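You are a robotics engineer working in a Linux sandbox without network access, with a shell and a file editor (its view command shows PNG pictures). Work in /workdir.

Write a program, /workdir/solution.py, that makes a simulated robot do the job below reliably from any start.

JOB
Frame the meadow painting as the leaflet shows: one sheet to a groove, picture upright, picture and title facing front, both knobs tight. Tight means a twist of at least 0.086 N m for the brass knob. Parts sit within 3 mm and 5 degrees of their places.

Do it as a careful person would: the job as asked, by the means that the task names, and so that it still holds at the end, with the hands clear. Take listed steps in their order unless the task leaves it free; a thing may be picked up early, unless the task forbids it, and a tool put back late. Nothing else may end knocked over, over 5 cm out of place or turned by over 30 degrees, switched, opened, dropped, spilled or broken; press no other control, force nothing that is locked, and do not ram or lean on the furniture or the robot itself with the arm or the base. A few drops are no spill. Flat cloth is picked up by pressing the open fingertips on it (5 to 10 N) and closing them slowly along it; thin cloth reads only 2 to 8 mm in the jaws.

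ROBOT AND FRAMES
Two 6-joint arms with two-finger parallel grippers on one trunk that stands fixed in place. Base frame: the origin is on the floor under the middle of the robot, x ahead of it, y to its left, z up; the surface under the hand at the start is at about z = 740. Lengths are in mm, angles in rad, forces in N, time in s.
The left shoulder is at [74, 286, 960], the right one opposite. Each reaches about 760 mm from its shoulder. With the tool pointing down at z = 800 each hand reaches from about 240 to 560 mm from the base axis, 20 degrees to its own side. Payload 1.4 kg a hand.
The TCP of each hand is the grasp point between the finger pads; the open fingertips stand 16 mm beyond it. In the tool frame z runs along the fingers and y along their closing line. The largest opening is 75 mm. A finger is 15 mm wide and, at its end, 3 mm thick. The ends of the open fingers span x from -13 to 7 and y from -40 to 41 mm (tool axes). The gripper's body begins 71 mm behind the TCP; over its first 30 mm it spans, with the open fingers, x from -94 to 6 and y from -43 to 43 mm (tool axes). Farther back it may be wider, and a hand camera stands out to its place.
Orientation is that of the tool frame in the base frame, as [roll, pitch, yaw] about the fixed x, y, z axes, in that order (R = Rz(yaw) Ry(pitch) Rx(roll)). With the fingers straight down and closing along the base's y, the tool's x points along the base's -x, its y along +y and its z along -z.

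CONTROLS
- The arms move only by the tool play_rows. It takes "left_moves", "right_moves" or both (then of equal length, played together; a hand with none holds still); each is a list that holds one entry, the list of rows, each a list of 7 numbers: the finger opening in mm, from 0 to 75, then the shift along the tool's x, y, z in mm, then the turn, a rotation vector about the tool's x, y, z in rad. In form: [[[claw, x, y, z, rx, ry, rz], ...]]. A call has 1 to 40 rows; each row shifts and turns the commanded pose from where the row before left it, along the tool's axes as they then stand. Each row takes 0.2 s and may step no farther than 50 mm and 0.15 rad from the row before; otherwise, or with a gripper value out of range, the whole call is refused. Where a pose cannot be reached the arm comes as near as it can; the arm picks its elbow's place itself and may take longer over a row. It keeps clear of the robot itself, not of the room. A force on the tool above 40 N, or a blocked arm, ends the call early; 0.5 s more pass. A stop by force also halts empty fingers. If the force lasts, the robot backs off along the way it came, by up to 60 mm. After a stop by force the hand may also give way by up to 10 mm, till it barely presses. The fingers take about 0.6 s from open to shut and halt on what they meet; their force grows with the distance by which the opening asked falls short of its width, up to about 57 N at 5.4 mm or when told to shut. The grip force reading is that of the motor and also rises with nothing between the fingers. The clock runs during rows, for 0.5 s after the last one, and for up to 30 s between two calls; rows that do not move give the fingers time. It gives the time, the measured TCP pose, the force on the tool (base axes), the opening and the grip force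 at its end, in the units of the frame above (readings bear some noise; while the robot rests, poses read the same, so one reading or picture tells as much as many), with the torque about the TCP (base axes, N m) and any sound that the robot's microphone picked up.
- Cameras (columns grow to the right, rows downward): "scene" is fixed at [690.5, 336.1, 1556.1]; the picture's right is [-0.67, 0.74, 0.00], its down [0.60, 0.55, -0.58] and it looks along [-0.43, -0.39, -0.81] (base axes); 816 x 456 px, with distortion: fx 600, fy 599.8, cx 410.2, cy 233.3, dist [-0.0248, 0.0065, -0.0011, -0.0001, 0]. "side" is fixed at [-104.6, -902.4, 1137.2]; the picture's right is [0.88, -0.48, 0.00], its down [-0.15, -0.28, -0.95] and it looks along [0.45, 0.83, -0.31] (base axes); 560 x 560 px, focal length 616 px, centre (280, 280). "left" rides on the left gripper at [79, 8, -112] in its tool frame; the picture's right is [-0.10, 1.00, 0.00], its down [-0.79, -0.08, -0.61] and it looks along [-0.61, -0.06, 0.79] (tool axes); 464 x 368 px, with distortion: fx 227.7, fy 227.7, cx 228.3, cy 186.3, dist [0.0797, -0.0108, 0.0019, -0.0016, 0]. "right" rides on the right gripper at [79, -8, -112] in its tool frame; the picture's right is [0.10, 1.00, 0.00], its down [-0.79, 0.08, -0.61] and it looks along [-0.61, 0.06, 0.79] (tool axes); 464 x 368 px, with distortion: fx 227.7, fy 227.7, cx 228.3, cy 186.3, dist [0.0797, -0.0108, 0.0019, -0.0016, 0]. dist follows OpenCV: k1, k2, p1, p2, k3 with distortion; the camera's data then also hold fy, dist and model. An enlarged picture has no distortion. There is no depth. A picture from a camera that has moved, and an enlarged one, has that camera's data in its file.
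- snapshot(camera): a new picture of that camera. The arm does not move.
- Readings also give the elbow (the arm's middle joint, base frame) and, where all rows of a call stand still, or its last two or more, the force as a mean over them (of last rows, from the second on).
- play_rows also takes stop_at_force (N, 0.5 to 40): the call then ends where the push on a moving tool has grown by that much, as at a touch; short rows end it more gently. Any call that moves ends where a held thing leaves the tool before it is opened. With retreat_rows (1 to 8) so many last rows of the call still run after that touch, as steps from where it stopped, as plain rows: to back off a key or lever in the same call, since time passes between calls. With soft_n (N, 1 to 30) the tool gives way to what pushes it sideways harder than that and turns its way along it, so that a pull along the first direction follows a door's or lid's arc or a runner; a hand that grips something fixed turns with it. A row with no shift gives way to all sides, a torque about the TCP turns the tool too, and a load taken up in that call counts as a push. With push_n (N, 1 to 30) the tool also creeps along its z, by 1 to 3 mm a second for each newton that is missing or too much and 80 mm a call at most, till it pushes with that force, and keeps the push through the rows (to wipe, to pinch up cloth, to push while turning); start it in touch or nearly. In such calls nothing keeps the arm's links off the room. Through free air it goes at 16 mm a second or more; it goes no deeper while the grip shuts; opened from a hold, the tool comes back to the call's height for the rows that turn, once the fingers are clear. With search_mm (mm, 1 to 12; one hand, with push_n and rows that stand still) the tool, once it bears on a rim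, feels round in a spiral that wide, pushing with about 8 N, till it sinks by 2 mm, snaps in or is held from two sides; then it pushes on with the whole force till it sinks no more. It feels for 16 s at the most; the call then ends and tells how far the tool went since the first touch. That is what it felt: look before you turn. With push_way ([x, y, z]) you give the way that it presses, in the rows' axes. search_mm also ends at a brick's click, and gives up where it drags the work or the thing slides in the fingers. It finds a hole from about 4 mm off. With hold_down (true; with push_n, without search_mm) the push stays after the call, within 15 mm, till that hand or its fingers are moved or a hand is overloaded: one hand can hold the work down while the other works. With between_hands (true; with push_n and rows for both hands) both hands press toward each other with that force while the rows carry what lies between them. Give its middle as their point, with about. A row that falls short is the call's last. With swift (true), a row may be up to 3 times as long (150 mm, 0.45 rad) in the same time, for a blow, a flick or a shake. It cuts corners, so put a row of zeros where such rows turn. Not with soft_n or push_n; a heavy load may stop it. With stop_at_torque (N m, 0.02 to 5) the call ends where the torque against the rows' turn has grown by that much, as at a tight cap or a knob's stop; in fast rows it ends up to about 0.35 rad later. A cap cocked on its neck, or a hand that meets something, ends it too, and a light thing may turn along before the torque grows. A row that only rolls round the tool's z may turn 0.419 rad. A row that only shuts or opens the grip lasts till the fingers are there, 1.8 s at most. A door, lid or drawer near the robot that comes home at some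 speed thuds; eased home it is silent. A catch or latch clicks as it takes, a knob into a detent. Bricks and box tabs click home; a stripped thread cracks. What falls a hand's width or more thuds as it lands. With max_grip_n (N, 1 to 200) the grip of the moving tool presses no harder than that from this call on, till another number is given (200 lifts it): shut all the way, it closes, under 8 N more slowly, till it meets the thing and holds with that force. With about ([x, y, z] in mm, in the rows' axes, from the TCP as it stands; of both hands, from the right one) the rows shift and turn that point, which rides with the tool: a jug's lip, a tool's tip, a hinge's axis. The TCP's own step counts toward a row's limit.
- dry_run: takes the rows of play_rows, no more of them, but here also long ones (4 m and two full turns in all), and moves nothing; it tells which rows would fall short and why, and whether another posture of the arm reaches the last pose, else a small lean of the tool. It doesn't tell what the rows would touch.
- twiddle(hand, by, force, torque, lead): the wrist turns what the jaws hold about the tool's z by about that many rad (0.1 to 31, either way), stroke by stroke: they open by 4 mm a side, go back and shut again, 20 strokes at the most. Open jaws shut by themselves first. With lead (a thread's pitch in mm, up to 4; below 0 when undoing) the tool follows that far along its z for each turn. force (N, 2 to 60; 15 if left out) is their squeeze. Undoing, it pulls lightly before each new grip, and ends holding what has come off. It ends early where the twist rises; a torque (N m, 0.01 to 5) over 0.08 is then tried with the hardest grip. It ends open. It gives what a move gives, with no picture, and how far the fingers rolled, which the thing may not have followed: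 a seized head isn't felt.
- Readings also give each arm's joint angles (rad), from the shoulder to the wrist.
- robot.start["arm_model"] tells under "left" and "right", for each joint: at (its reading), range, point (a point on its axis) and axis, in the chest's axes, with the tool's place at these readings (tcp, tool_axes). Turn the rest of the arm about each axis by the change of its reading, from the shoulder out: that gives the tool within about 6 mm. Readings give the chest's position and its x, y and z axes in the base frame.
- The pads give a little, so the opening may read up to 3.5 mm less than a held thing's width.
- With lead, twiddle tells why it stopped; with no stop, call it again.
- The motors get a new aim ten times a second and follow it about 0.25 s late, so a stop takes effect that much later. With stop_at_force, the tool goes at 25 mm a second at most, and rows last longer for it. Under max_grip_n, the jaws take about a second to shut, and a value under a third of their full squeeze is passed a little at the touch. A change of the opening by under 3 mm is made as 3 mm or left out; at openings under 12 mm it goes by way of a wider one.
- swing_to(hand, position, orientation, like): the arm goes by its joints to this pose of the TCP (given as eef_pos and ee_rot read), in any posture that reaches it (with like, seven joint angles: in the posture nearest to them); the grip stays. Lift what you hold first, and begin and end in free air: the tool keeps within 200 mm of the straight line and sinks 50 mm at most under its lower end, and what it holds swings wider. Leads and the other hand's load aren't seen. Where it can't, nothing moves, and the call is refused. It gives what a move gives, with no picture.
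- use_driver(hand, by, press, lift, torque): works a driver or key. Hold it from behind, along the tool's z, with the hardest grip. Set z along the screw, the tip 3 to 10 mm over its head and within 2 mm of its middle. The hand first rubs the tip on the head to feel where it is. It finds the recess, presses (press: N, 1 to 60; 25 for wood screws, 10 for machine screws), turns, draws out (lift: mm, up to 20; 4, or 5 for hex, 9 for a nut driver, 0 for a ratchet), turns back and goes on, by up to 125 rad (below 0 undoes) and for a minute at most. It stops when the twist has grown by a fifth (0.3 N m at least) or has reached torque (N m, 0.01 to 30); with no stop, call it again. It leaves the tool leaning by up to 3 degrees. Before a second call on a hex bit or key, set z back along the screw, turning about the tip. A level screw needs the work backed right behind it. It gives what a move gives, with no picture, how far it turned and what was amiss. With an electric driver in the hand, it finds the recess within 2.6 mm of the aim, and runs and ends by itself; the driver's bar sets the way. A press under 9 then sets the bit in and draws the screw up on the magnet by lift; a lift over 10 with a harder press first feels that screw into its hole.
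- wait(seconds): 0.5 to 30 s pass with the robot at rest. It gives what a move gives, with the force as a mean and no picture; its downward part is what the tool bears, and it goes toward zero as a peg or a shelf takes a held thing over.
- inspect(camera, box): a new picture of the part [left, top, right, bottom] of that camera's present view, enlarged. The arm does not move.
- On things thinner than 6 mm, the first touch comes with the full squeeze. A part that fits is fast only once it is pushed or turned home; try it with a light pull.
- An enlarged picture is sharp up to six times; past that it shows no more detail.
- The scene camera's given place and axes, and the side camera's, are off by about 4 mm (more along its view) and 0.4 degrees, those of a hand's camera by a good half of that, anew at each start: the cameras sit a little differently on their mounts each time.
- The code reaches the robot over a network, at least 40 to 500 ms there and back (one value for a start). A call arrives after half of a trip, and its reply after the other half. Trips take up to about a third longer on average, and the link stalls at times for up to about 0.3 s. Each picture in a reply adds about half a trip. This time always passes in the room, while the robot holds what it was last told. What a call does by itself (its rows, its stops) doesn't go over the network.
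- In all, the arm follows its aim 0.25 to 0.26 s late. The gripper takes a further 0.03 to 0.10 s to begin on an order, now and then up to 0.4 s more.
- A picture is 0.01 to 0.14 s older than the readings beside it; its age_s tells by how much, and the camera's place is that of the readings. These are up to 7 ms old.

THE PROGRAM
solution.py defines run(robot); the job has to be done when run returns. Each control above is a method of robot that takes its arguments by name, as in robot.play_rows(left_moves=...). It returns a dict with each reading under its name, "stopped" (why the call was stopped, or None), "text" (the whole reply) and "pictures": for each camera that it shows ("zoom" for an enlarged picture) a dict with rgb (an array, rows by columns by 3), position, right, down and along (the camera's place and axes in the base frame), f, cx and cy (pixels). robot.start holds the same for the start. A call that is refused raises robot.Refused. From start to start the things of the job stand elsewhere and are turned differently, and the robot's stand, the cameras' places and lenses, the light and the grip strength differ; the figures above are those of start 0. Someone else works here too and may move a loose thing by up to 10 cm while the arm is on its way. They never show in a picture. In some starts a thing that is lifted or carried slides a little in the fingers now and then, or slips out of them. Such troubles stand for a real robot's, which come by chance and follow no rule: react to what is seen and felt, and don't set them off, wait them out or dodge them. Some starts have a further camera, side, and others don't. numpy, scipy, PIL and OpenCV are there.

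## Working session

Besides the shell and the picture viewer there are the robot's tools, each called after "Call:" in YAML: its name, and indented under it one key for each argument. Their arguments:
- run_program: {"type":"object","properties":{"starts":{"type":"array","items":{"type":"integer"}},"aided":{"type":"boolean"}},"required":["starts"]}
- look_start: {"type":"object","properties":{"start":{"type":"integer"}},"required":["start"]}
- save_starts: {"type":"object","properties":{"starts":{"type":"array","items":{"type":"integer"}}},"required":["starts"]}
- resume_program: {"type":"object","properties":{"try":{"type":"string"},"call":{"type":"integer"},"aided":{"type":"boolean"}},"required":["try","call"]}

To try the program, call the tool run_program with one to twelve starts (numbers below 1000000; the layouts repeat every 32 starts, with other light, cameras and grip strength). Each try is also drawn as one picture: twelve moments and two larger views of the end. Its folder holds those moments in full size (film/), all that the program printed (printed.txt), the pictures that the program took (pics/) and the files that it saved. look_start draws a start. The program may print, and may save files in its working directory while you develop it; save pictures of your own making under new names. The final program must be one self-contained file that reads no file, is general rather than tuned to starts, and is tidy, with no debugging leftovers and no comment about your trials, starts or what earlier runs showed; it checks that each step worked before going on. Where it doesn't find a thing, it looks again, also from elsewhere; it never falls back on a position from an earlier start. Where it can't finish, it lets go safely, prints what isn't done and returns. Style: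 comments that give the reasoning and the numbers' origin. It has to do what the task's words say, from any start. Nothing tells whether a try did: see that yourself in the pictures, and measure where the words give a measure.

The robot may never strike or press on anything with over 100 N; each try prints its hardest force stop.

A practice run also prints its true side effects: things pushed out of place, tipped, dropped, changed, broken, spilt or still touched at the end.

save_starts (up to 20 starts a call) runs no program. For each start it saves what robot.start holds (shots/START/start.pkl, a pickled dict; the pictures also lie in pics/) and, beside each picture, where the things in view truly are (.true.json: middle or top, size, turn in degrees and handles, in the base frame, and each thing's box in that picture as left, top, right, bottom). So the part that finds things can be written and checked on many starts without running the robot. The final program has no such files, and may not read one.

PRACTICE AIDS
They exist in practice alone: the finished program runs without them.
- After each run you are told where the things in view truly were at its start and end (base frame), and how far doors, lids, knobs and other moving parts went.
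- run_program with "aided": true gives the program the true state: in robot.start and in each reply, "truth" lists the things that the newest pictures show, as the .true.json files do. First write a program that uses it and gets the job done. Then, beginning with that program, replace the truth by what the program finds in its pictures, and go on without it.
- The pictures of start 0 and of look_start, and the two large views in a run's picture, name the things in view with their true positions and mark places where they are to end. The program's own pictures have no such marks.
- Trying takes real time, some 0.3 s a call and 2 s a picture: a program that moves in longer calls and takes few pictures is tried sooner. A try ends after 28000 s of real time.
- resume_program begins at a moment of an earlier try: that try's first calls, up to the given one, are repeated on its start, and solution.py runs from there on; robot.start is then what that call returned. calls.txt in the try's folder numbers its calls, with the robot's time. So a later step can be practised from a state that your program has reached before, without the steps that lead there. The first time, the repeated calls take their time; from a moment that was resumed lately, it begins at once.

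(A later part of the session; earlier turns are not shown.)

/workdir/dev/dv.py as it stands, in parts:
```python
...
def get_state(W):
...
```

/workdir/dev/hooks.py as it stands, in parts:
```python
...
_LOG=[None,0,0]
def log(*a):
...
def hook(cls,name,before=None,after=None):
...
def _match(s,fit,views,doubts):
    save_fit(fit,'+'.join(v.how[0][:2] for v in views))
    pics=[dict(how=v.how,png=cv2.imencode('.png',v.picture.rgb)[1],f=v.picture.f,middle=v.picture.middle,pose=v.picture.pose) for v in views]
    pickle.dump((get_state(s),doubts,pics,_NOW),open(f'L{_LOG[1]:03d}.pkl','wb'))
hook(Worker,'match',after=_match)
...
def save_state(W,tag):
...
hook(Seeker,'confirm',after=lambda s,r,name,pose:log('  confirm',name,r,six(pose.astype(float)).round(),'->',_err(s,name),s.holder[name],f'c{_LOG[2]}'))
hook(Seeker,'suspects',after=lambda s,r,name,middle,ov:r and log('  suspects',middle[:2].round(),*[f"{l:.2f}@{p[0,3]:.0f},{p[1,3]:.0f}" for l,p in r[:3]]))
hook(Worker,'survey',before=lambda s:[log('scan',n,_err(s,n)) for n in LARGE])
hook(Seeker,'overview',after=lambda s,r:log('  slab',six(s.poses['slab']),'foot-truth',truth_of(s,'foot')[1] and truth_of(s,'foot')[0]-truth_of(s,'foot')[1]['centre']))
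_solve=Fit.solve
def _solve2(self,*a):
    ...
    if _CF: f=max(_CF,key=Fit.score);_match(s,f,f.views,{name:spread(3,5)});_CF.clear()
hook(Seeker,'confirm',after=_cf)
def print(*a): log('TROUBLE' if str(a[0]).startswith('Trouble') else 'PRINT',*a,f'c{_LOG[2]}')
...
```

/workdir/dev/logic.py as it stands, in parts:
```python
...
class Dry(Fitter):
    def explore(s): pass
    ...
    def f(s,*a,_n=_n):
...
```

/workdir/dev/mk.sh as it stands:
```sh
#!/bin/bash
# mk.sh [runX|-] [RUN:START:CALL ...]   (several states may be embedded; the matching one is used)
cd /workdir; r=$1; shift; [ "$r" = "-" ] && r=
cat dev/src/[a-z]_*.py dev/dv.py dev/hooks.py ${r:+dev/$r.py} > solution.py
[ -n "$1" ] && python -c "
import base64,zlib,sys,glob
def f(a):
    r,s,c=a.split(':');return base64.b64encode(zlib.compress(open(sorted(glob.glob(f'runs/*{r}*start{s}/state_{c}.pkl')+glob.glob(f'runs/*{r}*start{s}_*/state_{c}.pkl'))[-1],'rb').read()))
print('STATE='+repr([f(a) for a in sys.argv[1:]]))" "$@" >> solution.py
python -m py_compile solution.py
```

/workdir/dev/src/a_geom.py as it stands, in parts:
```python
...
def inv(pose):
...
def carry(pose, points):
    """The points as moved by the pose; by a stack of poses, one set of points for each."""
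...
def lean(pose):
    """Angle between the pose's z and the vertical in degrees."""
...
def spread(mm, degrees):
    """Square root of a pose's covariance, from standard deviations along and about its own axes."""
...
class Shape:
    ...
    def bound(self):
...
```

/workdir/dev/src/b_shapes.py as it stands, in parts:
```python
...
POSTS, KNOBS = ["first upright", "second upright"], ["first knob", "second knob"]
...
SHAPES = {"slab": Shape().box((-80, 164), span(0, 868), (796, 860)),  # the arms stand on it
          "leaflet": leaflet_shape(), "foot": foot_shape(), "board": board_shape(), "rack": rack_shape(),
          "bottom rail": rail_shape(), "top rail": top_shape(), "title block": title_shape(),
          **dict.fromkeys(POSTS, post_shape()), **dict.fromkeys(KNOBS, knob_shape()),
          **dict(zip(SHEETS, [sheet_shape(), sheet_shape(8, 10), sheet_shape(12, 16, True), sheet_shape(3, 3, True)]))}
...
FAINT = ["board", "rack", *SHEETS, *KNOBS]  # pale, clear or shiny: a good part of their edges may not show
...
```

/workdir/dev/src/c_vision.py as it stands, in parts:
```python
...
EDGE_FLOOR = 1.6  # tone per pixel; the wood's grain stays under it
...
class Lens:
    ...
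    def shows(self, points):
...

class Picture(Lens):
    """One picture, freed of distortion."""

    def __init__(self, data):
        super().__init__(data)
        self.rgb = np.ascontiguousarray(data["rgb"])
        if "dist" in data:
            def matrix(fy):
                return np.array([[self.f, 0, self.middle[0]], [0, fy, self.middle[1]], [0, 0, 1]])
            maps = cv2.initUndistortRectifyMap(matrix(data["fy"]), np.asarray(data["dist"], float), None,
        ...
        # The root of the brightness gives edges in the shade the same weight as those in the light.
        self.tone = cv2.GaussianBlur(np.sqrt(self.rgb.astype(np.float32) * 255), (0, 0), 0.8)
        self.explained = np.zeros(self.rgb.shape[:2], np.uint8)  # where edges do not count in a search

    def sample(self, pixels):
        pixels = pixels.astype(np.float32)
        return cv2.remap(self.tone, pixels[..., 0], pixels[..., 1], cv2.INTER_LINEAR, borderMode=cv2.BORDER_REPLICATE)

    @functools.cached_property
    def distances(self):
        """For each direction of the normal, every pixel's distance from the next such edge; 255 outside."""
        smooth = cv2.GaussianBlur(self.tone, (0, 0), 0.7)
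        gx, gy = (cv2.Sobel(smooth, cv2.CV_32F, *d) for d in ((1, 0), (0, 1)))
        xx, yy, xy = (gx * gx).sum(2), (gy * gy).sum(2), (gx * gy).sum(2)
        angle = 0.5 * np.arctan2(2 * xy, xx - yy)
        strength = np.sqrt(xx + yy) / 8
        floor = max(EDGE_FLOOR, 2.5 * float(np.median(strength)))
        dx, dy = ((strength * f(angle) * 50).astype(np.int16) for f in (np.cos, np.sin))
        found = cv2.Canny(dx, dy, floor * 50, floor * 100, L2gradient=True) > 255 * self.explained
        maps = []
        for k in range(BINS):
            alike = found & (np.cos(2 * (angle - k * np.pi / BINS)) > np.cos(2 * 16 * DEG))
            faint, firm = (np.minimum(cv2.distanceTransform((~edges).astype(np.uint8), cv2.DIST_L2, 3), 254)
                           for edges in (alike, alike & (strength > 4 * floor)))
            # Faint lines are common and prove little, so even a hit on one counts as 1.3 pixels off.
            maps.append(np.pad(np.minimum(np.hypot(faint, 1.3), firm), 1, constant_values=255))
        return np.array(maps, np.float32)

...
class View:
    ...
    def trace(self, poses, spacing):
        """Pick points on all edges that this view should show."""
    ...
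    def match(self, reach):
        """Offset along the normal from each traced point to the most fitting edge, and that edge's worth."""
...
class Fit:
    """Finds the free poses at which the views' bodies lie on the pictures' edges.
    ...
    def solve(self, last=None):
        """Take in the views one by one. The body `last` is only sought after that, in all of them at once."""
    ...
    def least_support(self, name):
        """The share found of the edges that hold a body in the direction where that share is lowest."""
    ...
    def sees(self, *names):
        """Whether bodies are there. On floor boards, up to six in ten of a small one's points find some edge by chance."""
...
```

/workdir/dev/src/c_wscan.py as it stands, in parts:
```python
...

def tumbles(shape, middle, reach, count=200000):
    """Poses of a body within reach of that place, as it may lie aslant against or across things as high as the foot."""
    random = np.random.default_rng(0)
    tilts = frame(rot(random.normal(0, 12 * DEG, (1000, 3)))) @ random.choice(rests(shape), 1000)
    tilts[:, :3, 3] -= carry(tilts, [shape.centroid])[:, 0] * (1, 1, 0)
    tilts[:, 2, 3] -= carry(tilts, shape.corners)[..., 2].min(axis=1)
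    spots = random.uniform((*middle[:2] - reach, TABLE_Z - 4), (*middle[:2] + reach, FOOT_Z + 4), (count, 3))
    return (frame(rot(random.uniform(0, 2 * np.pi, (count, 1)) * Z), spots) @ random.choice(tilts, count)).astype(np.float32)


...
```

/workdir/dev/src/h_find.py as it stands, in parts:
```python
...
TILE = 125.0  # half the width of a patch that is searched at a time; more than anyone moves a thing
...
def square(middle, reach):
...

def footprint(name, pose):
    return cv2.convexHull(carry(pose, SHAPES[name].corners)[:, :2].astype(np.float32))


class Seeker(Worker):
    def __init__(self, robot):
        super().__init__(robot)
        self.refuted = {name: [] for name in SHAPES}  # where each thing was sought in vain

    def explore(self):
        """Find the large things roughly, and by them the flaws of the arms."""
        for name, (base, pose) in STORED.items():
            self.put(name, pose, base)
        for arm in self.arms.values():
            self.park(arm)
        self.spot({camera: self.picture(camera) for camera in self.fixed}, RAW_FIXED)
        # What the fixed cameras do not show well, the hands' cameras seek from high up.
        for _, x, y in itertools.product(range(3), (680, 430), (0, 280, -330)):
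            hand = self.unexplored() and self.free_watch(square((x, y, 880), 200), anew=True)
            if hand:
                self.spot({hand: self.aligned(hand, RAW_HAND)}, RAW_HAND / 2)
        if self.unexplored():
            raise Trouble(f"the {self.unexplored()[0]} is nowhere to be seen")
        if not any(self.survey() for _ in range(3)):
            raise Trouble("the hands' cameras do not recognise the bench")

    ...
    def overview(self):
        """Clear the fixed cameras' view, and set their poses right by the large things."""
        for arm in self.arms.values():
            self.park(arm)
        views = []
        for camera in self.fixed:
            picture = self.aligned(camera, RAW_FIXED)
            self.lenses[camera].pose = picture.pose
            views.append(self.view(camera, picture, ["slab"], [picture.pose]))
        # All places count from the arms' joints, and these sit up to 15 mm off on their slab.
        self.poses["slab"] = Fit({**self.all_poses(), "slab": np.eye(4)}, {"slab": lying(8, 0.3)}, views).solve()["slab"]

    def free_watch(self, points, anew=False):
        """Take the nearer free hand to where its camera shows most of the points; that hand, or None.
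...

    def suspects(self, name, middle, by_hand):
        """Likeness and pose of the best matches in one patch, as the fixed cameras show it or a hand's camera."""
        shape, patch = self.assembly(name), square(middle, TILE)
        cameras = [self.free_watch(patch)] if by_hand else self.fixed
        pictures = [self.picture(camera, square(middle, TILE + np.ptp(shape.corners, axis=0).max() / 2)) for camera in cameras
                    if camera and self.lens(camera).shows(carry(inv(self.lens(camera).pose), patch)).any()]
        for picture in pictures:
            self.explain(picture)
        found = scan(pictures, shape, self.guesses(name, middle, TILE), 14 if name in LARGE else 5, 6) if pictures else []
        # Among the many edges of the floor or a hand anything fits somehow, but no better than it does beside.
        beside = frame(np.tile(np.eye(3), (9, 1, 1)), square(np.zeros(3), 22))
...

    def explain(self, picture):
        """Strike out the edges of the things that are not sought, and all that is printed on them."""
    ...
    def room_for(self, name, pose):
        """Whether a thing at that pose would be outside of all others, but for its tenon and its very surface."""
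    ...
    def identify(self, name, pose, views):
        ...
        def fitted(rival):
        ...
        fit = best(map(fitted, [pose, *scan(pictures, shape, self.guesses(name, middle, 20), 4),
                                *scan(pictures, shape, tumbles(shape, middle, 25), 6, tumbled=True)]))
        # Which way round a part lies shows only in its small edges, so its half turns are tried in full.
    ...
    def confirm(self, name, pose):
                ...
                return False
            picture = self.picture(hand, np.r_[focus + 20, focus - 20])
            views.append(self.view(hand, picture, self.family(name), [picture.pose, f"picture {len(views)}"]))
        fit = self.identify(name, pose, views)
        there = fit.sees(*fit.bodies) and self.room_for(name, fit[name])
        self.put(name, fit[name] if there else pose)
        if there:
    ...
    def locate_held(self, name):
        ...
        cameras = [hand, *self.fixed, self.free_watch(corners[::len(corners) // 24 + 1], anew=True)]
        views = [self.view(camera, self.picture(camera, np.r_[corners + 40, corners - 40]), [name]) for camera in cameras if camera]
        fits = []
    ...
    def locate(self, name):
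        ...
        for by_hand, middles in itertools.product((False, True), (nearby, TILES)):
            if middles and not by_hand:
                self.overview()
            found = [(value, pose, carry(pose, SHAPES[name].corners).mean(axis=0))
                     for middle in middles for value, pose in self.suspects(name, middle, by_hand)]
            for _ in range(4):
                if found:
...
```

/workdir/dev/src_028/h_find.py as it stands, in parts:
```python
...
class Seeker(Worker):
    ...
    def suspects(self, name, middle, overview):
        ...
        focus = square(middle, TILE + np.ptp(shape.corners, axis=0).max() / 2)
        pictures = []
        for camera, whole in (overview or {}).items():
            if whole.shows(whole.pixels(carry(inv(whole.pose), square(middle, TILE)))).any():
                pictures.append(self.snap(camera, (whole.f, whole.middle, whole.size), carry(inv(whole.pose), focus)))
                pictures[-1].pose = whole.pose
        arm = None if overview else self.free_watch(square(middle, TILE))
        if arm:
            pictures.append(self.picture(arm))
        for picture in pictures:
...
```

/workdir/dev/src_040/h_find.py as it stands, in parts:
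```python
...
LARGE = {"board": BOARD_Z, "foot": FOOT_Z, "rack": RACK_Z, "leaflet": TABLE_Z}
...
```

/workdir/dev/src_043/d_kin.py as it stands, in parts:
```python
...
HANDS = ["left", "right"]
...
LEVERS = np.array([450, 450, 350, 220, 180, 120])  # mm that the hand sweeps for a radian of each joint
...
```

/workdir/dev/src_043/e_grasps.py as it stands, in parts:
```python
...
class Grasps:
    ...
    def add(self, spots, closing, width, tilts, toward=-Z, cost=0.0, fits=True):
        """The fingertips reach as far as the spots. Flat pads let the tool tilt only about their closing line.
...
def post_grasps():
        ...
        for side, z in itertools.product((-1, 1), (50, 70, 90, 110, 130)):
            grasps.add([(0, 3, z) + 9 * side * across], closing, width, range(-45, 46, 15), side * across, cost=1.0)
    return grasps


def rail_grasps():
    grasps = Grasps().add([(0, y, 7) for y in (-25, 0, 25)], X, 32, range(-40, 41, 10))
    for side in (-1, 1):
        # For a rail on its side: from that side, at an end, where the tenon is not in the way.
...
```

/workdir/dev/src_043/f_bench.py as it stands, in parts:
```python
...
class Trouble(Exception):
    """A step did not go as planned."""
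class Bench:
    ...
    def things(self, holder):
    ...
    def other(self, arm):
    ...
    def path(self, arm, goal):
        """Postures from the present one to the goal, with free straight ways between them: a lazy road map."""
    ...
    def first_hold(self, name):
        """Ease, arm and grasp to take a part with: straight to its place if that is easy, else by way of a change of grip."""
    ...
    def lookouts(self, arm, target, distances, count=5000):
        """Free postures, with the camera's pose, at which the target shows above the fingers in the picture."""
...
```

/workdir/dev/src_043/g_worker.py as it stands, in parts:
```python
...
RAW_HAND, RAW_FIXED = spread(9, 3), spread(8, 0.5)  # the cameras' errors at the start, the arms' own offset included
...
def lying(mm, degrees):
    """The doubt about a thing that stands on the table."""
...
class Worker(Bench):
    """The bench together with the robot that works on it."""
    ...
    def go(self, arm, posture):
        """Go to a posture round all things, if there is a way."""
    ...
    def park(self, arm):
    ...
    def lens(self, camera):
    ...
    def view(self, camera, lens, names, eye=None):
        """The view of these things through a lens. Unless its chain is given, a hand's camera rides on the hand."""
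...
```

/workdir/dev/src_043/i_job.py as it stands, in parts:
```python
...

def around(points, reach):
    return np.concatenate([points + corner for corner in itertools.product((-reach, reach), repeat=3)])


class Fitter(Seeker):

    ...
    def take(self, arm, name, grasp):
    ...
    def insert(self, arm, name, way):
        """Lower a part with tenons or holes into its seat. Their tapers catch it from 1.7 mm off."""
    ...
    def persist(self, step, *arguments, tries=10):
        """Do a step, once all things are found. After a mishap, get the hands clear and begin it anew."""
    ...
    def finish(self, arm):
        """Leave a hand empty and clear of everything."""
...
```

```bash
cd /workdir && python - <<'E'
import sys;sys.path.insert(0,'dev');from sub import sub
sub('c_vision.py','''class Picture(Lens):
''','''def gradients(tone):
    smooth = cv2.GaussianBlur(tone, (0, 0), 0.7)
    return np.array([cv2.Sobel(smooth, cv2.CV_32F, *way) / 8 for way in ((1, 0), (0, 1))])


class Picture(Lens):
''')
sub('c_vision.py','''        smooth = cv2.GaussianBlur(self.tone, (0, 0), 0.7)
        gx, gy = (cv2.Sobel(smooth, cv2.CV_32F, *d) for d in ((1, 0), (0, 1)))
''','''        gx, gy = gradients(self.tone)
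''')
sub('c_vision.py','strength = np.sqrt(xx + yy) / 8','strength = np.sqrt(xx + yy)')
sub('c_vision.py','''    @functools.cached_property
    def distances(self):
''','''    def unchanged(self, earlier):
        """1 away from the edges that an earlier picture's tone lacks. Soft shadows come and go, but have no edges."""
        present, change = (np.linalg.norm(gradients(tone), axis=(0, 3)) for tone in (self.tone, self.tone - earlier))
        new = (np.minimum(present, change) > 2 * EDGE_FLOOR) & (change > present / 2)
        return 1 - cv2.dilate(new.astype(np.uint8), np.ones((5, 5)))

    def pass_over(self, mask, lens):
        """Leave out of searches what is marked in this mask of the lens's whole view."""
        scale = self.f / lens.f
        self.explained |= cv2.warpAffine(mask, np.c_[scale * np.eye(2), self.middle - scale * lens.middle], self.rgb.shape[1::-1])

    @functools.cached_property
    def distances(self):
''')
sub('c_wscan.py','def tumbles(shape, middle, reach, count=200000):','def tumbles(shape, middle, count=300000):')
sub('c_wscan.py','''    """Poses of a body within reach of that place, as it may lie aslant against or across things as high as the foot."""
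    random = np.random.default_rng(0)
''','''    """Poses of a body about that place, as it may lie aslant against or across things as high as the foot."""
    random, reach = np.random.default_rng(0), max(25, shape.bound.radii / 2)
''')
sub('h_find.py','tumbles(shape, middle, 25)','tumbles(shape, middle)')
sub('h_find.py','np.r_[focus + 20, focus - 20]','around(focus, 25)')
sub('h_find.py','''        there = fit.sees(*fit.bodies) and self.room_for(name, fit[name])
''','''        # A long part fits along the table's edge but for its ends, so edges in all directions have to be found.
        there = fit.sees(*fit.bodies) and self.room_for(name, fit[name]) and (name in FAINT or fit.least_support(name) > 0.52)
''')
sub('h_find.py','np.r_[corners + 40, corners - 40]','around(corners, 40)')
sub('i_job.py','''def around(points, reach):
    return np.concatenate([points + corner for corner in itertools.product((-reach, reach), repeat=3)])


''','')
sub('h_find.py','''def footprint(''','''def around(points, reach):
    return np.concatenate([points + corner for corner in itertools.product((-reach, reach), repeat=3)])


def footprint(''')
sub('h_find.py','''where each thing was sought in vain
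''','''where each thing was sought in vain
        self.first = {}  # the tone of each fixed camera's first clear view
''')
sub('h_find.py','''        self.spot({camera: self.picture(camera) for camera in self.fixed}, RAW_FIXED)
''','''        pictures = {camera: self.picture(camera) for camera in self.fixed}
        self.first = {camera: picture.tone.round().astype(np.uint8) for camera, picture in pictures.items()}
        self.spot(pictures, RAW_FIXED)
''')
sub('h_find.py','''        """Clear the fixed cameras' view, and set their poses right by the large things."""
        for arm in self.arms.values():
            self.park(arm)
        views = []
''','''        """Clear the fixed cameras' view and set their poses right; for each, where nothing has come since the start."""
        for arm in self.arms.values():
            self.park(arm)
        views, unchanged = [], {}
''')
sub('h_find.py','''            self.lenses[camera].pose = picture.pose
''','''            self.lenses[camera].pose, unchanged[camera] = picture.pose, picture.unchanged(self.first[camera])
''')
sub('h_find.py','''{"slab": lying(8, 0.3)}, views).solve()["slab"]
''','''{"slab": lying(8, 0.3)}, views).solve()["slab"]
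        return unchanged
''')
sub('h_find.py','''    def suspects(self, name, middle, by_hand):
        """Likeness and pose of the best matches in one patch, as the fixed cameras show it or a hand's camera."""
''','''    def suspects(self, name, middle, by_hand, masks):
        """Likeness and pose of the best matches in one patch, as the fixed cameras show it or a hand's camera."""
''')
sub('h_find.py','''        pictures = [self.picture(camera, square(middle, TILE + np.ptp(shape.corners, axis=0).max() / 2)) for camera in cameras
                    if camera and self.lens(camera).shows(carry(inv(self.lens(camera).pose), patch)).any()]
        for picture in pictures:
            self.explain(picture)
''','''        pictures = []
        for camera in cameras:
            if camera and self.lens(camera).shows(carry(inv(self.lens(camera).pose), patch)).any():
                pictures.append(self.picture(camera, square(middle, TILE + shape.bound.radii)))
                self.explain(pictures[-1])
                if camera in masks:
                    pictures[-1].pass_over(masks[camera], self.lenses[camera])
''')
sub('h_find.py','''            if middles and not by_hand:
                self.overview()
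            found = [(value, pose, carry(pose, SHAPES[name].corners).mean(axis=0))
                     for middle in middles for value, pose in self.suspects(name, middle, by_hand)]
''','''            unchanged = self.overview() if middles and not by_hand else {}
            # A part that has left its place is first sought only where something new has turned up.
            masks = unchanged if nearby and name not in LARGE and len(self.refuted[name]) < 16 else {}
            found = [(value, pose, carry(pose, SHAPES[name].centroid))
                     for middle in middles for value, pose in self.suspects(name, middle, by_hand, masks)]
''')
sub('e_grasps.py','''            grasps.add([(0, 3, z) + 9 * side * across], closing, width, range(-45, 46, 15), side * across, cost=1.0)
    return grasps
''','''            grasps.add([(0, 3, z) + 9 * side * across], closing, width, range(-45, 46, 15), side * across, cost=1.0)
        # If it has fallen beside something, the fingers may only reach 8 mm down its sides.
        for side, z in itertools.product((-1, 1), (20, 60, 100, 140)):
            spot = (0, 3, z) + (8 - (52 - width) / 2) * side * across
            grasps.add([spot], closing, width, (-30, 0, 30), side * across, cost=3, fits=False)
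    return grasps
''')
E
grep -n "def locate(" -A32 dev/src/h_find.py | head -50; cat dev/blind.py dev/noside.py; cat dev/logic.py | head -60
```

```text
250:    def locate(self, name):
251-        """Make sure of a thing's pose. If it is not where it was, seek it nearby and then everywhere."""
252-        self.lost.add(name)
253-        if self.holder.get(name) in HANDS:
254-            return self.locate_held(name)
255-        nearby = [np.array([*self.pose(name)[:2, 3], TABLE_Z])] if name in self.holder else []
256-        if nearby and self.confirm(name, self.pose(name)):
257-            return
258-        for by_hand, middles in itertools.product((False, True), (nearby, TILES)):
259-            unchanged = self.overview() if middles and not by_hand else {}
260-            # A part that has left its place is first sought only where something new has turned up.
261-            masks = unchanged if nearby and name not in LARGE and len(self.refuted[name]) < 16 else {}
262-            found = [(value, pose, carry(pose, SHAPES[name].centroid))
263-                     for middle in middles for value, pose in self.suspects(name, middle, by_hand, masks)]
264-            for _ in range(4):
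265-                if found:
266-                    # A place that was looked at in vain gives way to others, but it may be tried again later.
267-                    _, pose, spot = max(found, key=lambda suspect: suspect[0] - 0.05 * sum(
268-                        np.linalg.norm(suspect[2] - old) < 30 for old in self.refuted[name]))
269-                    if self.confirm(name, pose):
270-                        return
271-                    self.refuted[name].append(spot)
272-                    found = [suspect for suspect in found if np.linalg.norm(suspect[2] - spot) > 30]
273-        raise Trouble(f"the {name} is nowhere to be seen")
_spot=Seeker.spot;_FIRST=[1]
def _sp(W,pics,doubt):
    if _FIRST:
        _FIRST.pop();keep=list(LARGE)[int(abs(W.robot.start['left_eef_pos'][0])*10)%3];W.unexplored=lambda:[keep];_spot(W,pics,doubt);del W.unexplored
    else: _spot(W,pics,doubt)
    for c,p in pics.items(): _LOG[1]+=1;cv2.imwrite(f'L{_LOG[1]:03d}.jpg',p.rgb[...,::-1])
    log('spot',*pics,W.unexplored(),f'c{_LOG[2]} cpu{time.process_time():.0f}')
Seeker.spot=_sp
def dev_main(R):
    R.start={**R.start,'pictures':{c:p for c,p in R.start['pictures'].items() if c!='side'}};_run(R)
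def dev_main(R):
    R.start={**R.start,'pictures':{c:p for c,p in R.start['pictures'].items() if c!='side'}};_run(R)
# whole job on a perfect kinematic robot without vision: python dev/logic.py N...
exec(open('dev/off.py').read())
import traceback
class Dry(Fitter):
    def explore(s): pass
    def look(s,*a,**k): pass
    def measure(s,*a): pass
    def locate(s,n): s.lost.discard(n)
    def close_on(s,arm,name,g): s.robot.width[arm.hand]=g.widths[0]-.8;super().close_on(arm,name,g)
    def knob_gap(s,arm,name): s.robot.width[arm.hand]=17;s.poses[name][2,3]=max(TOP_Z,s.poses[name][2,3]-1.5);return s.poses[name][2,3]-TOP_Z
    def above(s,name): return max(super().above(name),0)
for _n in('take','hand_over','set_down','fit_part','screw','withdraw'):
    def f(s,*a,_n=_n):
        s.robot.steps.append(_n[:4]+''.join(':'+(x.hand[0] if isinstance(x,Arm) else sh(x)) for x in a if isinstance(x,(Arm,str))));return getattr(Fitter,_n)(s,*a)
    setattr(Dry,_n,f)
class Fake2(Fake):
    def play_rows(s,**k):
        r=super().play_rows(**k)
        for h,a in s.W.arms.items():
            if a.claw==0: r[h+'_gripper_width']=s.width[h];r[h+'_ft_torque']=[0,0,.2]
        return r
for n in map(int,sys.argv[1:]):
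    R=Fake2(n);R.steps=[];R.width=dict(left=18,right=18);W=truth_bench(Dry(R),all_truth(n));R.W=W;W.lost.clear();t=time.time()
    if n in LEAF: x,y,a=LEAF[n];W.put('leaflet',W.pose('foot')@level(x,y,TABLE_Z-FOOT_Z,a))
    exec(os.environ.get('PRE',''))
    try:
        for a in W.arms.values(): W.park(a)
        W.work();[W.finish(a) for a in W.arms.values()];res='OK'+str(W.undone())
    except Exception as e: res='FAIL '+(str(e) if isinstance(e,Trouble) else traceback.format_exc()[-700:])
    print(n,res,f'{time.time()-t:.0f}s calls {R.calls} rows {R.rows}',' '.join(x for x in R.steps if x[:4] not in('take','fit_','scre')),flush=True)
```

```bash
cd /workdir && cat > dev/drop.py <<'E'
# practice: let chosen parts fall on their way by opening the fingers
_DROP=[];_RNG=np.random.default_rng(0);_play=Worker.play
def _play2(W,arm,aims,**k):
    held=W.things(arm.hand)
    if _DROP and held==_DROP[:1] and sys._getframe(2).f_code.co_name=='go' and len(aims)>8:
        _DROP.pop(0);n=int(_RNG.integers(2,7));R=W.robot;key=arm.hand+'_moves'
        class Once:
            def play_rows(s,**m):
                rows=m[key][0][:n+2]
                for r in rows[n:]: r[0]=75.
                R.play_rows(**{key:[rows]});log('DROP',held[0],n,f'c{_LOG[2]}')
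                return {**R.play_rows(**{key:[[[0.]*7]*4]}),'stopped':'dev'}
        W.robot=Once()
        try: _play(W,arm,aims,**k)
        finally: W.robot=R
    else: _play(W,arm,aims,**k)
Worker.play=_play2
def _setup(R):
    global _RNG
    seed=int(abs(R.start['left_eef_pos'][0])*10);_RNG=np.random.default_rng(seed)
    if seed%2: R.start={**R.start,'pictures':{c:p for c,p in R.start['pictures'].items() if c!='side'}}
    log('cams',*R.start['pictures'])
E
cat dev/drop.py > dev/drop1.py; cat >> dev/drop1.py <<'E'
def _carry(W,name):
    if not _DROP: return
    save_state(W,name)
    if W.holder[name] not in HANDS:
        ease,arm,grasp=W.first_hold(name)
        if ease<=0: raise Trouble(f'there is no way to take the {name}')
        log('  ease',float(ease),'cost',float(grasp.costs[0]));W.take(arm,name,grasp)
    arm=W.arms[W.holder[name]];W.park(W.other(arm));J,C=W.lookouts(arm,W.pose('foot')[:3,3],(170,300))
    for k in np.argsort(np.linalg.norm((J-arm.joints)*LEVERS,axis=1))[len(J)//8:][:6]:
        if W.go(arm,J[k]): pass
def dev_main(R):
    _setup(R);W=Fitter(R);W.explore();W.persist(W.draw_foot);names=[POSTS[0],'top rail',KNOBS[0],'title block','bottom rail',POSTS[1]]
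    names=list(_RNG.permutation(names));bad=set()
    for name in [str(n) for n in names*2]:
        if name in bad: continue
        _DROP[:]=[name]
        try: W.persist(_carry,W,name,tries=3)
        except Trouble as e:
            log('GAVEUP',name,*W.lost);bad|=W.lost|{name};W.lost.clear()
            for a in W.arms.values(): W.finish(a)
E
python - <<'E'
import re
s=open('/workdir/dev/hooks.py').read()
s=s.replace("lambda s,r,name,middle,ov:r and","lambda s,r,name,middle,*ov:r and")
s=s.replace("pickle.dump((get_state(s),doubts,pics,_NOW)","pickle.dump(({**get_state(s),'first':{}},doubts,pics,_NOW)")
a=s.index("_solve=Fit.solve");b=s.index("hook(Seeker,'confirm',after=_cf)")
s=s[:a]+'''_CF=[]
hook(Seeker,'identify',after=lambda s,r,name,*a:_CF.append(r))
def _cf(s,r,name,pose):
    if _CF: f=_CF.pop();_match(s,f,f.views,{name:spread(3,5)});log('    least',float(f.least_support(name)),'at',carry(f[name],SHAPES[name].centroid).round(),s.room_for(name,f[name]))
'''+s[b:]
open('/workdir/dev/hooks.py','w').write(s)
E
dev/mk.sh drop1; . dev/env; timeout 300 python dev/smoke.py 3 30 2>&1 | tail -5; python dev/logic.py 3 15
```

```text
  sight right
  sight right
FAILED                  ~^^^^^^^^   File "/workdir/dev/smoke.py", line 18, in snapshot     def snapshot(s,camera): return {**s.rep(),'pictures':s.start['pictures']}                                       ~~~~~^^   File "/workdir/dev/smoke.py", line 11, in rep     if s.n>int(sys.argv[2]): raise KeyError('enough')                              ^^^^^^^^^^^^^^^^^^^^^^^^ KeyError: 'enough' 
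END c31 cpu11

3 OK[] 33s calls 334 rows 2657 hand:r:u2 hand:l:meadow hand:r:meadow hand:l:window set_:r:title with:l with:r
15 OK[] 17s calls 294 rows 2324 hand:r:window set_:l:title with:l with:r
```

Call:
run_program:
  starts: [33,36,39,43,46,47]
  aided: true

```text
start 33: the program ran to its end; ended at 1224 s after 416 calls; force stops 0; side effects: none; picture: runs/044_start33/film.png
truly, at the start (base frame, mm): frame foot middle [458.0, -37.0, 751.0], turned -96.0 degrees; frame upright middle [498.0, -205.0, 845.0], turned -90.0 degrees; frame upright middle [498.0, -275.0, 845.0], turned -90.0 degrees; bottom rail middle [282.0, -385.0, 755.0], turned 98.0 degrees; top rail middle [378.0, -338.0, 771.0], turned -90.0 degrees; title block middle [287.0, -208.0, 752.0], turned -102.0 degrees; clear pane middle [381.0, 291.0, 823.0], turned -83.0 degrees; window mount middle [395.0, 152.0, 823.0], turned -83.0 degrees; meadow painting middle [482.0, 304.0, 823.0], turned -83.0 degrees; backing board middle [500.0, 166.0, 823.0], turned -83.0 degrees; brass knob middle [374.0, -188.0, 772.0], turned -90.0 degrees; brass knob middle [374.0, -233.0, 772.0], turned -90.0 degrees; sheet rack middle [438.0, 228.0, 755.0], turned -83.0 degrees; frame parts board middle [436.0, -293.0, 750.0], turned -90.0 degrees; frame leaflet middle [691.0, -11.0, 873.0], turned -90.0 degrees
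truly, at the end (base frame, mm): frame foot middle [434.0, -38.0, 751.0], turned -91.0 degrees; frame upright middle [406.0, -146.0, 756.0], turned -93.0 degrees; frame upright middle [566.0, -116.0, 756.0], turned -166.0 degrees; bottom rail middle [403.0, -309.0, 775.0], turned 139.0 degrees; top rail middle [417.0, -114.0, 778.0], turned -28.0 degrees; title block middle [348.0, -50.0, 746.0], turned -22.0 degrees; clear pane middle [381.0, 291.0, 823.0], turned -83.0 degrees; window mount middle [395.0, 152.0, 823.0], turned -83.0 degrees; meadow painting middle [482.0, 304.0, 823.0], turned -83.0 degrees; backing board middle [500.0, 166.0, 823.0], turned -83.0 degrees; brass knob middle [432.0, -29.0, 771.0], turned 130.0 degrees; brass knob middle [374.0, -233.0, 772.0], turned -90.0 degrees; frame parts board middle [436.0, -293.0, 750.0], turned -90.0 degrees; frame leaflet middle [692.0, -11.0, 873.0], turned -89.0 degrees; sheet rack middle [438.0, 228.0, 755.0], turned -83.0 degrees

start 36: the program ran to its end; ended at 850 s after 331 calls; force stops 0; side effects: none; picture: runs/044_start36/film.png
truly, at the start (base frame, mm): frame foot middle [459.0, 77.0, 751.0], turned -94.0 degrees; frame upright middle [482.0, -96.0, 845.0], turned -82.0 degrees; frame upright middle [492.0, -166.0, 845.0], turned -82.0 degrees; bottom rail middle [582.0, -221.0, 756.0], turned 127.0 degrees; top rail middle [382.0, -245.0, 771.0], turned -82.0 degrees; title block middle [549.0, 79.0, 752.0], turned -105.0 degrees; clear pane middle [345.0, 417.0, 823.0], turned -82.0 degrees; window mount middle [360.0, 278.0, 823.0], turned -82.0 degrees; meadow painting middle [446.0, 431.0, 823.0], turned -82.0 degrees; backing board middle [465.0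, 292.0, 823.0], turned -82.0 degrees; brass knob middle [357.0, -97.0, 772.0], turned -82.0 degrees; brass knob middle [363.0, -142.0, 772.0], turned -82.0 degrees; sheet rack middle [403.0, 354.0, 755.0], turned -82.0 degrees; frame parts board middle [433.0, -192.0, 750.0], turned -82.0 degrees; frame leaflet middle [678.0, 80.0, 873.0], turned -90.0 degrees
truly, at the end (base frame, mm): frame foot middle [425.0, 61.0, 751.0], turned -90.0 degrees; frame upright middle [459.0, -61.0, 778.0], turned -146.0 degrees; frame upright middle [538.0, -77.0, 750.0], turned -171.0 degrees; bottom rail middle [586.0, -220.0, 756.0], turned 121.0 degrees; top rail middle [274.0, -150.0, 750.0], turned -84.0 degrees; title block middle [506.0, 74.0, 746.0], turned -93.0 degrees; clear pane middle [345.0, 417.0, 823.0], turned -82.0 degrees; window mount middle [360.0, 278.0, 823.0], turned -82.0 degrees; meadow painting middle [446.0, 431.0, 823.0], turned -82.0 degrees; backing board middle [465.0, 292.0, 823.0], turned -82.0 degrees; brass knob middle [402.0, -43.0, 748.0], turned 10.0 degrees; brass knob middle [363.0, -142.0, 772.0], turned -82.0 degrees; sheet rack middle [403.0, 354.0, 755.0], turned -82.0 degrees; frame parts board middle [433.0, -192.0, 750.0], turned -82.0 degrees

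start 39: the program ran to its end; ended at 1077 s after 379 calls; force stops 0; side effects: none; picture: runs/044_start39/film.png
truly, at the start (base frame, mm): frame foot middle [382.0, -61.0, 751.0], turned -83.0 degrees; frame upright middle [403.0, -249.0, 845.0], turned -88.0 degrees; frame upright middle [406.0, -319.0, 845.0], turned -88.0 degrees; bottom rail middle [245.0, -129.0, 755.0], turned -25.0 degrees; top rail middle [287.0, -386.0, 771.0], turned -88.0 degrees; title block middle [248.0, 7.0, 752.0], turned -161.0 degrees; clear pane middle [339.0, 291.0, 823.0], turned -89.0 degrees; window mount middle [338.0, 151.0, 823.0], turned -89.0 degrees; meadow painting middle [441.0, 293.0, 823.0], turned -89.0 degrees; backing board middle [444.0, 153.0, 823.0], turned -89.0 degrees; brass knob middle [279.0, -236.0, 772.0], turned -88.0 degrees; brass knob middle [280.0, -281.0, 772.0], turned -88.0 degrees; sheet rack middle [389.0, 222.0, 755.0], turned -89.0 degrees; frame parts board middle [344.0, -339.0, 750.0], turned -88.0 degrees; frame leaflet middle [630.0, -10.0, 873.0], turned -90.0 degrees
truly, at the end (base frame, mm): frame foot middle [438.0, -58.0, 751.0], turned -91.0 degrees; frame upright middle [522.0, -123.0, 756.0], turned -179.0 degrees; frame upright middle [482.0, -197.0, 764.0], turned 89.0 degrees; bottom rail middle [318.0, -125.0, 756.0], turned -40.0 degrees; top rail middle [365.0, -381.0, 771.0], turned -99.0 degrees; title block middle [366.0, -95.0, 746.0], turned -119.0 degrees; clear pane middle [339.0, 291.0, 823.0], turned -89.0 degrees; window mount middle [338.0, 151.0, 823.0], turned -89.0 degrees; meadow painting middle [441.0, 293.0, 823.0], turned -89.0 degrees; backing board middle [444.0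, 153.0, 823.0], turned -89.0 degrees; brass knob middle [306.0, -195.0, 749.0], turned 78.0 degrees; brass knob middle [281.0, -281.0, 772.0], turned -88.0 degrees; frame parts board middle [344.0, -339.0, 750.0], turned -88.0 degrees; frame leaflet middle [633.0, -10.0, 873.0], turned -89.0 degrees; sheet rack middle [389.0, 222.0, 755.0], turned -89.0 degrees

start 43: the program ran to its end; ended at 1456 s after 431 calls; force stops 0; side effects: none; picture: runs/044_start43/film.png
truly, at the start (base frame, mm): frame foot middle [435.0, -67.0, 751.0], turned -91.0 degrees; frame upright middle [460.0, -231.0, 845.0], turned -89.0 degrees; frame upright middle [462.0, -301.0, 845.0], turned -89.0 degrees; bottom rail middle [550.0, -348.0, 755.0], turned 97.0 degrees; top rail middle [343.0, -367.0, 771.0], turned -89.0 degrees; title block middle [297.0, -41.0, 752.0], turned 79.0 degrees; clear pane middle [396.0, 323.0, 823.0], turned -105.0 degrees; window mount middle [356.0, 188.0, 823.0], turned -105.0 degrees; meadow painting middle [495.0, 297.0, 823.0], turned -105.0 degrees; backing board middle [459.0, 161.0, 823.0], turned -105.0 degrees; brass knob middle [336.0, -217.0, 772.0], turned -89.0 degrees; brass knob middle [337.0, -262.0, 772.0], turned -89.0 degrees; sheet rack middle [425.0, 243.0, 755.0], turned -105.0 degrees; frame parts board middle [400.0, -320.0, 750.0], turned -89.0 degrees; frame leaflet middle [693.0, -39.0, 873.0], turned -92.0 degrees
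truly, at the end (base frame, mm): frame foot middle [435.0, -67.0, 751.0], turned -91.0 degrees; frame upright middle [496.0, -140.0, 769.0], turned 179.0 degrees; frame upright middle [443.0, -108.0, 772.0], turned 153.0 degrees; bottom rail middle [616.0, -382.0, 756.0], turned 136.0 degrees; top rail middle [453.0, -264.0, 771.0], turned -43.0 degrees; title block middle [348.0, -21.0, 746.0], turned 133.0 degrees; clear pane middle [396.0, 323.0, 823.0], turned -105.0 degrees; window mount middle [356.0, 188.0, 823.0], turned -105.0 degrees; meadow painting middle [495.0, 297.0, 823.0], turned -105.0 degrees; backing board middle [459.0, 161.0, 823.0], turned -105.0 degrees; brass knob middle [377.0, -168.0, 748.0], turned -20.0 degrees; brass knob middle [367.0, -264.0, 772.0], turned -89.0 degrees; frame parts board middle [400.0, -320.0, 750.0], turned -89.0 degrees; frame leaflet middle [694.0, -39.0, 873.0], turned -92.0 degrees; sheet rack middle [425.0, 243.0, 755.0], turned -105.0 degrees

start 46: the program ran to its end; ended at 993 s after 414 calls; force stops 0; side effects: none; picture: runs/044_start46/film.png
truly, at the start (base frame, mm): frame foot middle [438.0, 34.0, 751.0], turned -92.0 degrees; frame upright middle [474.0, -151.0, 845.0], turned -92.0 degrees; frame upright middle [471.0, -221.0, 845.0], turned -92.0 degrees; bottom rail middle [542.0, -264.0, 755.0], turned -105.0 degrees; top rail middle [349.0, -279.0, 771.0], turned -92.0 degrees; title block middle [333.0, -8.0, 752.0], turned -46.0 degrees; clear pane middle [362.0, 392.0, 823.0], turned -71.0 degrees; window mount middle [404.0, 259.0, 823.0], turned -71.0 degrees; meadow painting middle [459.0, 426.0, 823.0], turned -71.0 degrees; backing board middle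 [505.0, 294.0, 823.0], turned -71.0 degrees; brass knob middle [351.0, -129.0, 772.0], turned -92.0 degrees; brass knob middle [349.0, -174.0, 772.0], turned -92.0 degrees; frame parts board middle [409.0, -237.0, 750.0], turned -92.0 degrees; sheet rack middle [431.0, 342.0, 755.0], turned -71.0 degrees; frame leaflet middle [676.0, 72.0, 873.0], turned -89.0 degrees
truly, at the end (base frame, mm): frame foot middle [438.0, 34.0, 751.0], turned -92.0 degrees; frame upright middle [493.0, -145.0, 777.0], turned -90.0 degrees; frame upright middle [453.0, -67.0, 787.0], turned 90.0 degrees; bottom rail middle [566.0, -278.0, 756.0], turned -112.0 degrees; top rail middle [276.0, -179.0, 750.0], turned -98.0 degrees; title block middle [330.0, 67.0, 746.0], turned -42.0 degrees; clear pane middle [362.0, 392.0, 823.0], turned -71.0 degrees; window mount middle [404.0, 259.0, 823.0], turned -71.0 degrees; meadow painting middle [459.0, 426.0, 823.0], turned -71.0 degrees; backing board middle [505.0, 294.0, 823.0], turned -71.0 degrees; brass knob middle [327.0, -58.0, 748.0], turned -57.0 degrees; brass knob middle [348.0, -174.0, 772.0], turned -92.0 degrees; frame parts board middle [408.0, -236.0, 750.0], turned -92.0 degrees; sheet rack middle [431.0, 342.0, 755.0], turned -71.0 degrees; frame leaflet middle [676.0, 72.0, 873.0], turned -89.0 degrees

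start 47: the program ran to its end; ended at 1191 s after 443 calls; force stops 0; side effects: none; picture: runs/044_start47/film.png
truly, at the start (base frame, mm): frame foot middle [445.0, -140.0, 751.0], turned -90.0 degrees; frame upright middle [504.0, -336.0, 845.0], turned -102.0 degrees; frame upright middle [490.0, -405.0, 845.0], turned -102.0 degrees; bottom rail middle [337.0, -230.0, 759.0], turned 117.0 degrees; top rail middle [359.0, -441.0, 771.0], turned -102.0 degrees; title block middle [282.0, -53.0, 752.0], turned 73.0 degrees; clear pane middle [378.0, 185.0, 823.0], turned -78.0 degrees; window mount middle [404.0, 47.0, 823.0], turned -78.0 degrees; meadow painting middle [478.0, 207.0, 823.0], turned -78.0 degrees; backing board middle [508.0, 70.0, 823.0], turned -78.0 degrees; brass knob middle [387.0, -293.0, 772.0], turned -102.0 degrees; brass knob middle [377.0, -337.0, 772.0], turned -102.0 degrees; sheet rack middle [441.0, 127.0, 755.0], turned -78.0 degrees; frame parts board middle [425.0, -409.0, 750.0], turned -102.0 degrees; frame leaflet middle [690.0, -144.0, 873.0], turned -85.0 degrees
truly, at the end (base frame, mm): frame foot middle [445.0, -140.0, 751.0], turned -90.0 degrees; frame upright middle [457.0, -148.0, 772.0], turned -143.0 degrees; frame upright middle [600.0, -495.0, 750.0], turned -45.0 degrees; bottom rail middle [368.0, -187.0, 767.0], turned 140.0 degrees; top rail middle [420.0, -386.0, 771.0], turned -80.0 degrees; title block middle [407.0, -158.0, 770.0], turned 114.0 degrees; clear pane middle [378.0, 185.0, 823.0], turned -78.0 degrees; window mount middle [403.0, 48.0, 823.0], turned -78.0 degrees; meadow painting middle [478.0, 207.0, 823.0], turned -78.0 degrees; backing board middle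 [508.0, 70.0, 823.0], turned -78.0 degrees; brass knob middle [500.0, -282.0, 748.0], turned 153.0 degrees; brass knob middle [378.0, -339.0, 772.0], turned -103.0 degrees; frame parts board middle [425.0, -411.0, 750.0], turned -103.0 degrees; frame leaflet middle [690.0, -144.0, 873.0], turned -85.0 degrees; sheet rack middle [441.0, 127.0, 755.0], turned -78.0 degrees
```

```bash
cd /workdir; cat > dev/dsum.py <<'E'
import re,glob,sys
for f in sorted(glob.glob(f'/workdir/runs/{sys.argv[1]}_start*/trace.txt')):
    out=[];L=open(f).read().split('\n');nf=0;S=lambda n:n.replace('first ','1').replace('second ','2').split()[0][:4]
    for l in L:
        if l.startswith('cams'): out.append('side' if 'side' in l else 'noside')
        if l.startswith('DROP'): out.append('\n  D '+S(l[5:]));nf=0
        m=re.match(r'  confirm (.*) (True|False) \[([^\]]*)\] -> \[([^\]]*)\] h(\S+) lean(\d+) truth \(\[([^\]]*)\], (\S+), (\d+).* c(\d+)',l)
        if m and len(out)>1:
            if m[2]=='False': nf+=1
            else:
                d=sum((float(a)-float(b))**2 for a,b in zip(m[4].split(),m[7].split(',')))**.5
                out.append(f'[{S(m[1])} f{nf} d{d:.0f} {m[6]}/{m[9]} c{m[10]}]');nf=0
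        if l.startswith('  ease'): out.append('e'+l.split()[1]+'c'+l.split()[3][:3])
        if l.startswith('TROUBLE') and 'slipped' not in l: out.append(f'!{"f%d "%nf if nf else ""}'+l[17:75].replace('the ','').replace('first ','1').replace('second ','2'));nf=0
        if l.startswith(('GAVEUP','FAILED')): out.append(l[:200])
    print(f.split('/')[3],*out)
E
python dev/dsum.py 044
```

```text
044_start33 noside e0.73c0.2 
  D 1upr [1upr f1 d4 90/90 c151] e0.47c2.4 
  D titl [titl f0 d5 90/90 c169] e1.00c0.3 
  D 1kno [1kno f1 d6 89/90 c193] e0.53c0.6 
  D bott [bott f0 d4 40/39 c212] e1.00c0.8 
  D 2upr [2upr f1 d4 90/90 c236] e1.00c0.5 
  D top [top f0 d6 90/90 c253] e0.72c3.5 
  D 1upr [1upr f1 d7 90/90 c296] e1.00c0.0 !something is in way of left hand. c303 e1.00c0.0 
  D titl [titl f0 d5 122/120 c321] e0.94c1.5 
  D 1kno [1kno f0 d9 93/90 c338] e0.49c1.1 
  D bott [bott f1 d4 40/39 c366] e1.00c3.0 
  D 2upr [2upr f1 d6 90/90 c391] e1.00c0.9 
  D top [top f1 d7 170/170 c416]
044_start36 side !there is no way to take bottom rail. c134 !there is no way to take bottom rail. c136 !there is no way to take bottom rail. c138 GAVEUP bottom rail e1.00c1.3 
  D 2upr [2upr f1 d11 90/90 c167] e1.00c0.6 
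  D top [top f0 d8 180/180 c187] e1.00c0.5 
  D titl [titl f0 d7 90/90 c206] e1.00c0.6 
  D 1upr [1upr f1 d10 91/91 c235] e1.00c0.3 
  D 1kno [1kno f0 d12 126/111 c252] !there is no way to take 2upright. c252 !there is no way to take 2upright. c254 !there is no way to take 2upright. c256 GAVEUP second upright e1.00c0.4 
  D top [top f0 d9 180/180 c278] e1.00c0.5 
  D titl [titl f1 d7 120/120 c306] e1.00c1.5 
  D 1upr [1upr f0 d9 91/91 c324] !there is no way to take 1knob. c324 !there is no way to take 1knob. c326 !there is no way to take 1knob. c328 GAVEUP first knob
044_start39 noside e0.79c0.3 
  D top [top f0 d7 0/0 c131] e0.74c0.2 
  D 1upr [1upr f0 d7 90/90 c147] e0.52c0.0 
  D bott [bott f1 d8 40/39 c172] e1.00c0.0 
  D titl [titl f1 d9 119/120 c197] e0.68c0.1 
  D 1kno [1kno f1 d8 94/90 c220] e0.69c0.3 
  D 2upr [2upr f2 d6 90/90 c260] e0.79c0.3 
  D top [top f0 d7 0/0 c277] e0.72c3.0 
  D 1upr [1upr f1 d7 90/90 c303] e0.53c0.4 !bottom rail is not where it should be. c307 [bott f0 d9 91/90 c313] e0.50c0.4 
  D bott [bott f0 d8 90/90 c329] !there is no way to take title block. c329 !there is no way to take title block. c331 !there is no way to take title block. c333 GAVEUP title block !there is no way to take 1knob. c337 !there is no way to take 1knob. c339 !there is no way to take 1knob. c341 GAVEUP first knob e0.89c1.0 
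  D 2upr [2upr f1 d9 101/101 c379]
044_start43 noside e0.98c2.2 
  D titl [titl f0 d9 120/120 c122] e0.52c0.6 
  D bott [bott f1 d10 40/39 c146] e1.00c0.3 
  D 2upr [2upr f1 d8 90/90 c170] e0.76c0.0 
  D 1upr [1upr f5 d8 79/79 c227] e0.87c0.1 
  D 1kno [1kno f0 d9 110/113 c245] e1.00c0.3 
  D top [top f0 d10 0/0 c262] e1.00c0.0 
  D titl [titl f0 d9 121/120 c282] e0.52c0.4 
  D bott [bott f0 d9 90/90 c299] e0.55c1.3 
  D 2upr [2upr f2 d8 90/90 c340] e0.99c1.3 
  D 1upr [1upr f5 d8 78/78 c400] !there is no way to take 1knob. c400 !there is no way to take 1knob. c402 !there is no way to take 1knob. c404 GAVEUP first knob e1.00c0.3 
  D top [top f1 d8 0/0 c431]
044_start46 side e1.00c0.3 
  D 1upr [1upr f1 d14 90/90 c148] e1.00c0.3 
  D 1kno [1kno f1 d12 112/113 c173] e0.81c0.5 !title block is not where it should be. c177 [titl f2 d12 120/120 c223] e1.00c0.0 
  D titl [titl f0 d13 122/120 c238] e1.00c0.5 
  D top [top f0 d13 0/0 c255] e0.52c0.6 
  D bott [bott f0 d13 93/90 c274] e1.00c1.3 
  D 2upr !left hand was stopped: dev. c286 e1.00c1.8 !no free way for left hand. c289 !there is no way to take 1upright. c293 !there is no way to take 1upright. c295 GAVEUP first upright !there is no way to take 1knob. c298 !there is no way to take 1knob. c300 !there is no way to take 1knob. c302 GAVEUP first knob e1.00c0.0 
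  D titl [titl f0 d12 122/120 c321] e1.00c0.5 
  D top [top f1 d13 1/0 c347] e0.49c0.6 
  D bott [bott f0 d12 90/90 c366] e1.00c1.0 !2upright is not where it should be. c369 [2upr f1 d14 107/107 c385] e1.00c1.3 
  D 2upr [2upr f1 d13 101/101 c414]
044_start47 noside e1.00c0.3 
  D 1kno [1kno f1 d4 91/90 c135] e1.00c0.3 
  D top [top f1 d2 0/0 c160] e1.00c0.5 
  D 1upr [1upr f1 d4 90/90 c185] e0.51c0.6 
  D bott [bott f1 d2 90/90 c209] e0.79c1.8 
  D 2upr [2upr f1 d5 90/90 c233] e1.00c0.0 
  D titl [titl f2 d4 90/90 c276] e0.45c1.1 
  D 1kno [1kno f2 d7 150/113 c319] e1.00c0.3 
  D top [top f0 d3 0/0 c335] e0.64c1.8 
  D 1upr [1upr f0 d20 90/90 c355] e0.51c1.1 
  D bott [bott f1 d3 52/52 c380] e0.77c1.8 
  D 2upr [2upr f1 d4 90/90 c407] e1.00c2.3 !title block is not where it should be. c410 [titl f1 d3 90/90 c424] e1.00c0.5 
  D titl [titl f0 d3 90/90 c443]
```

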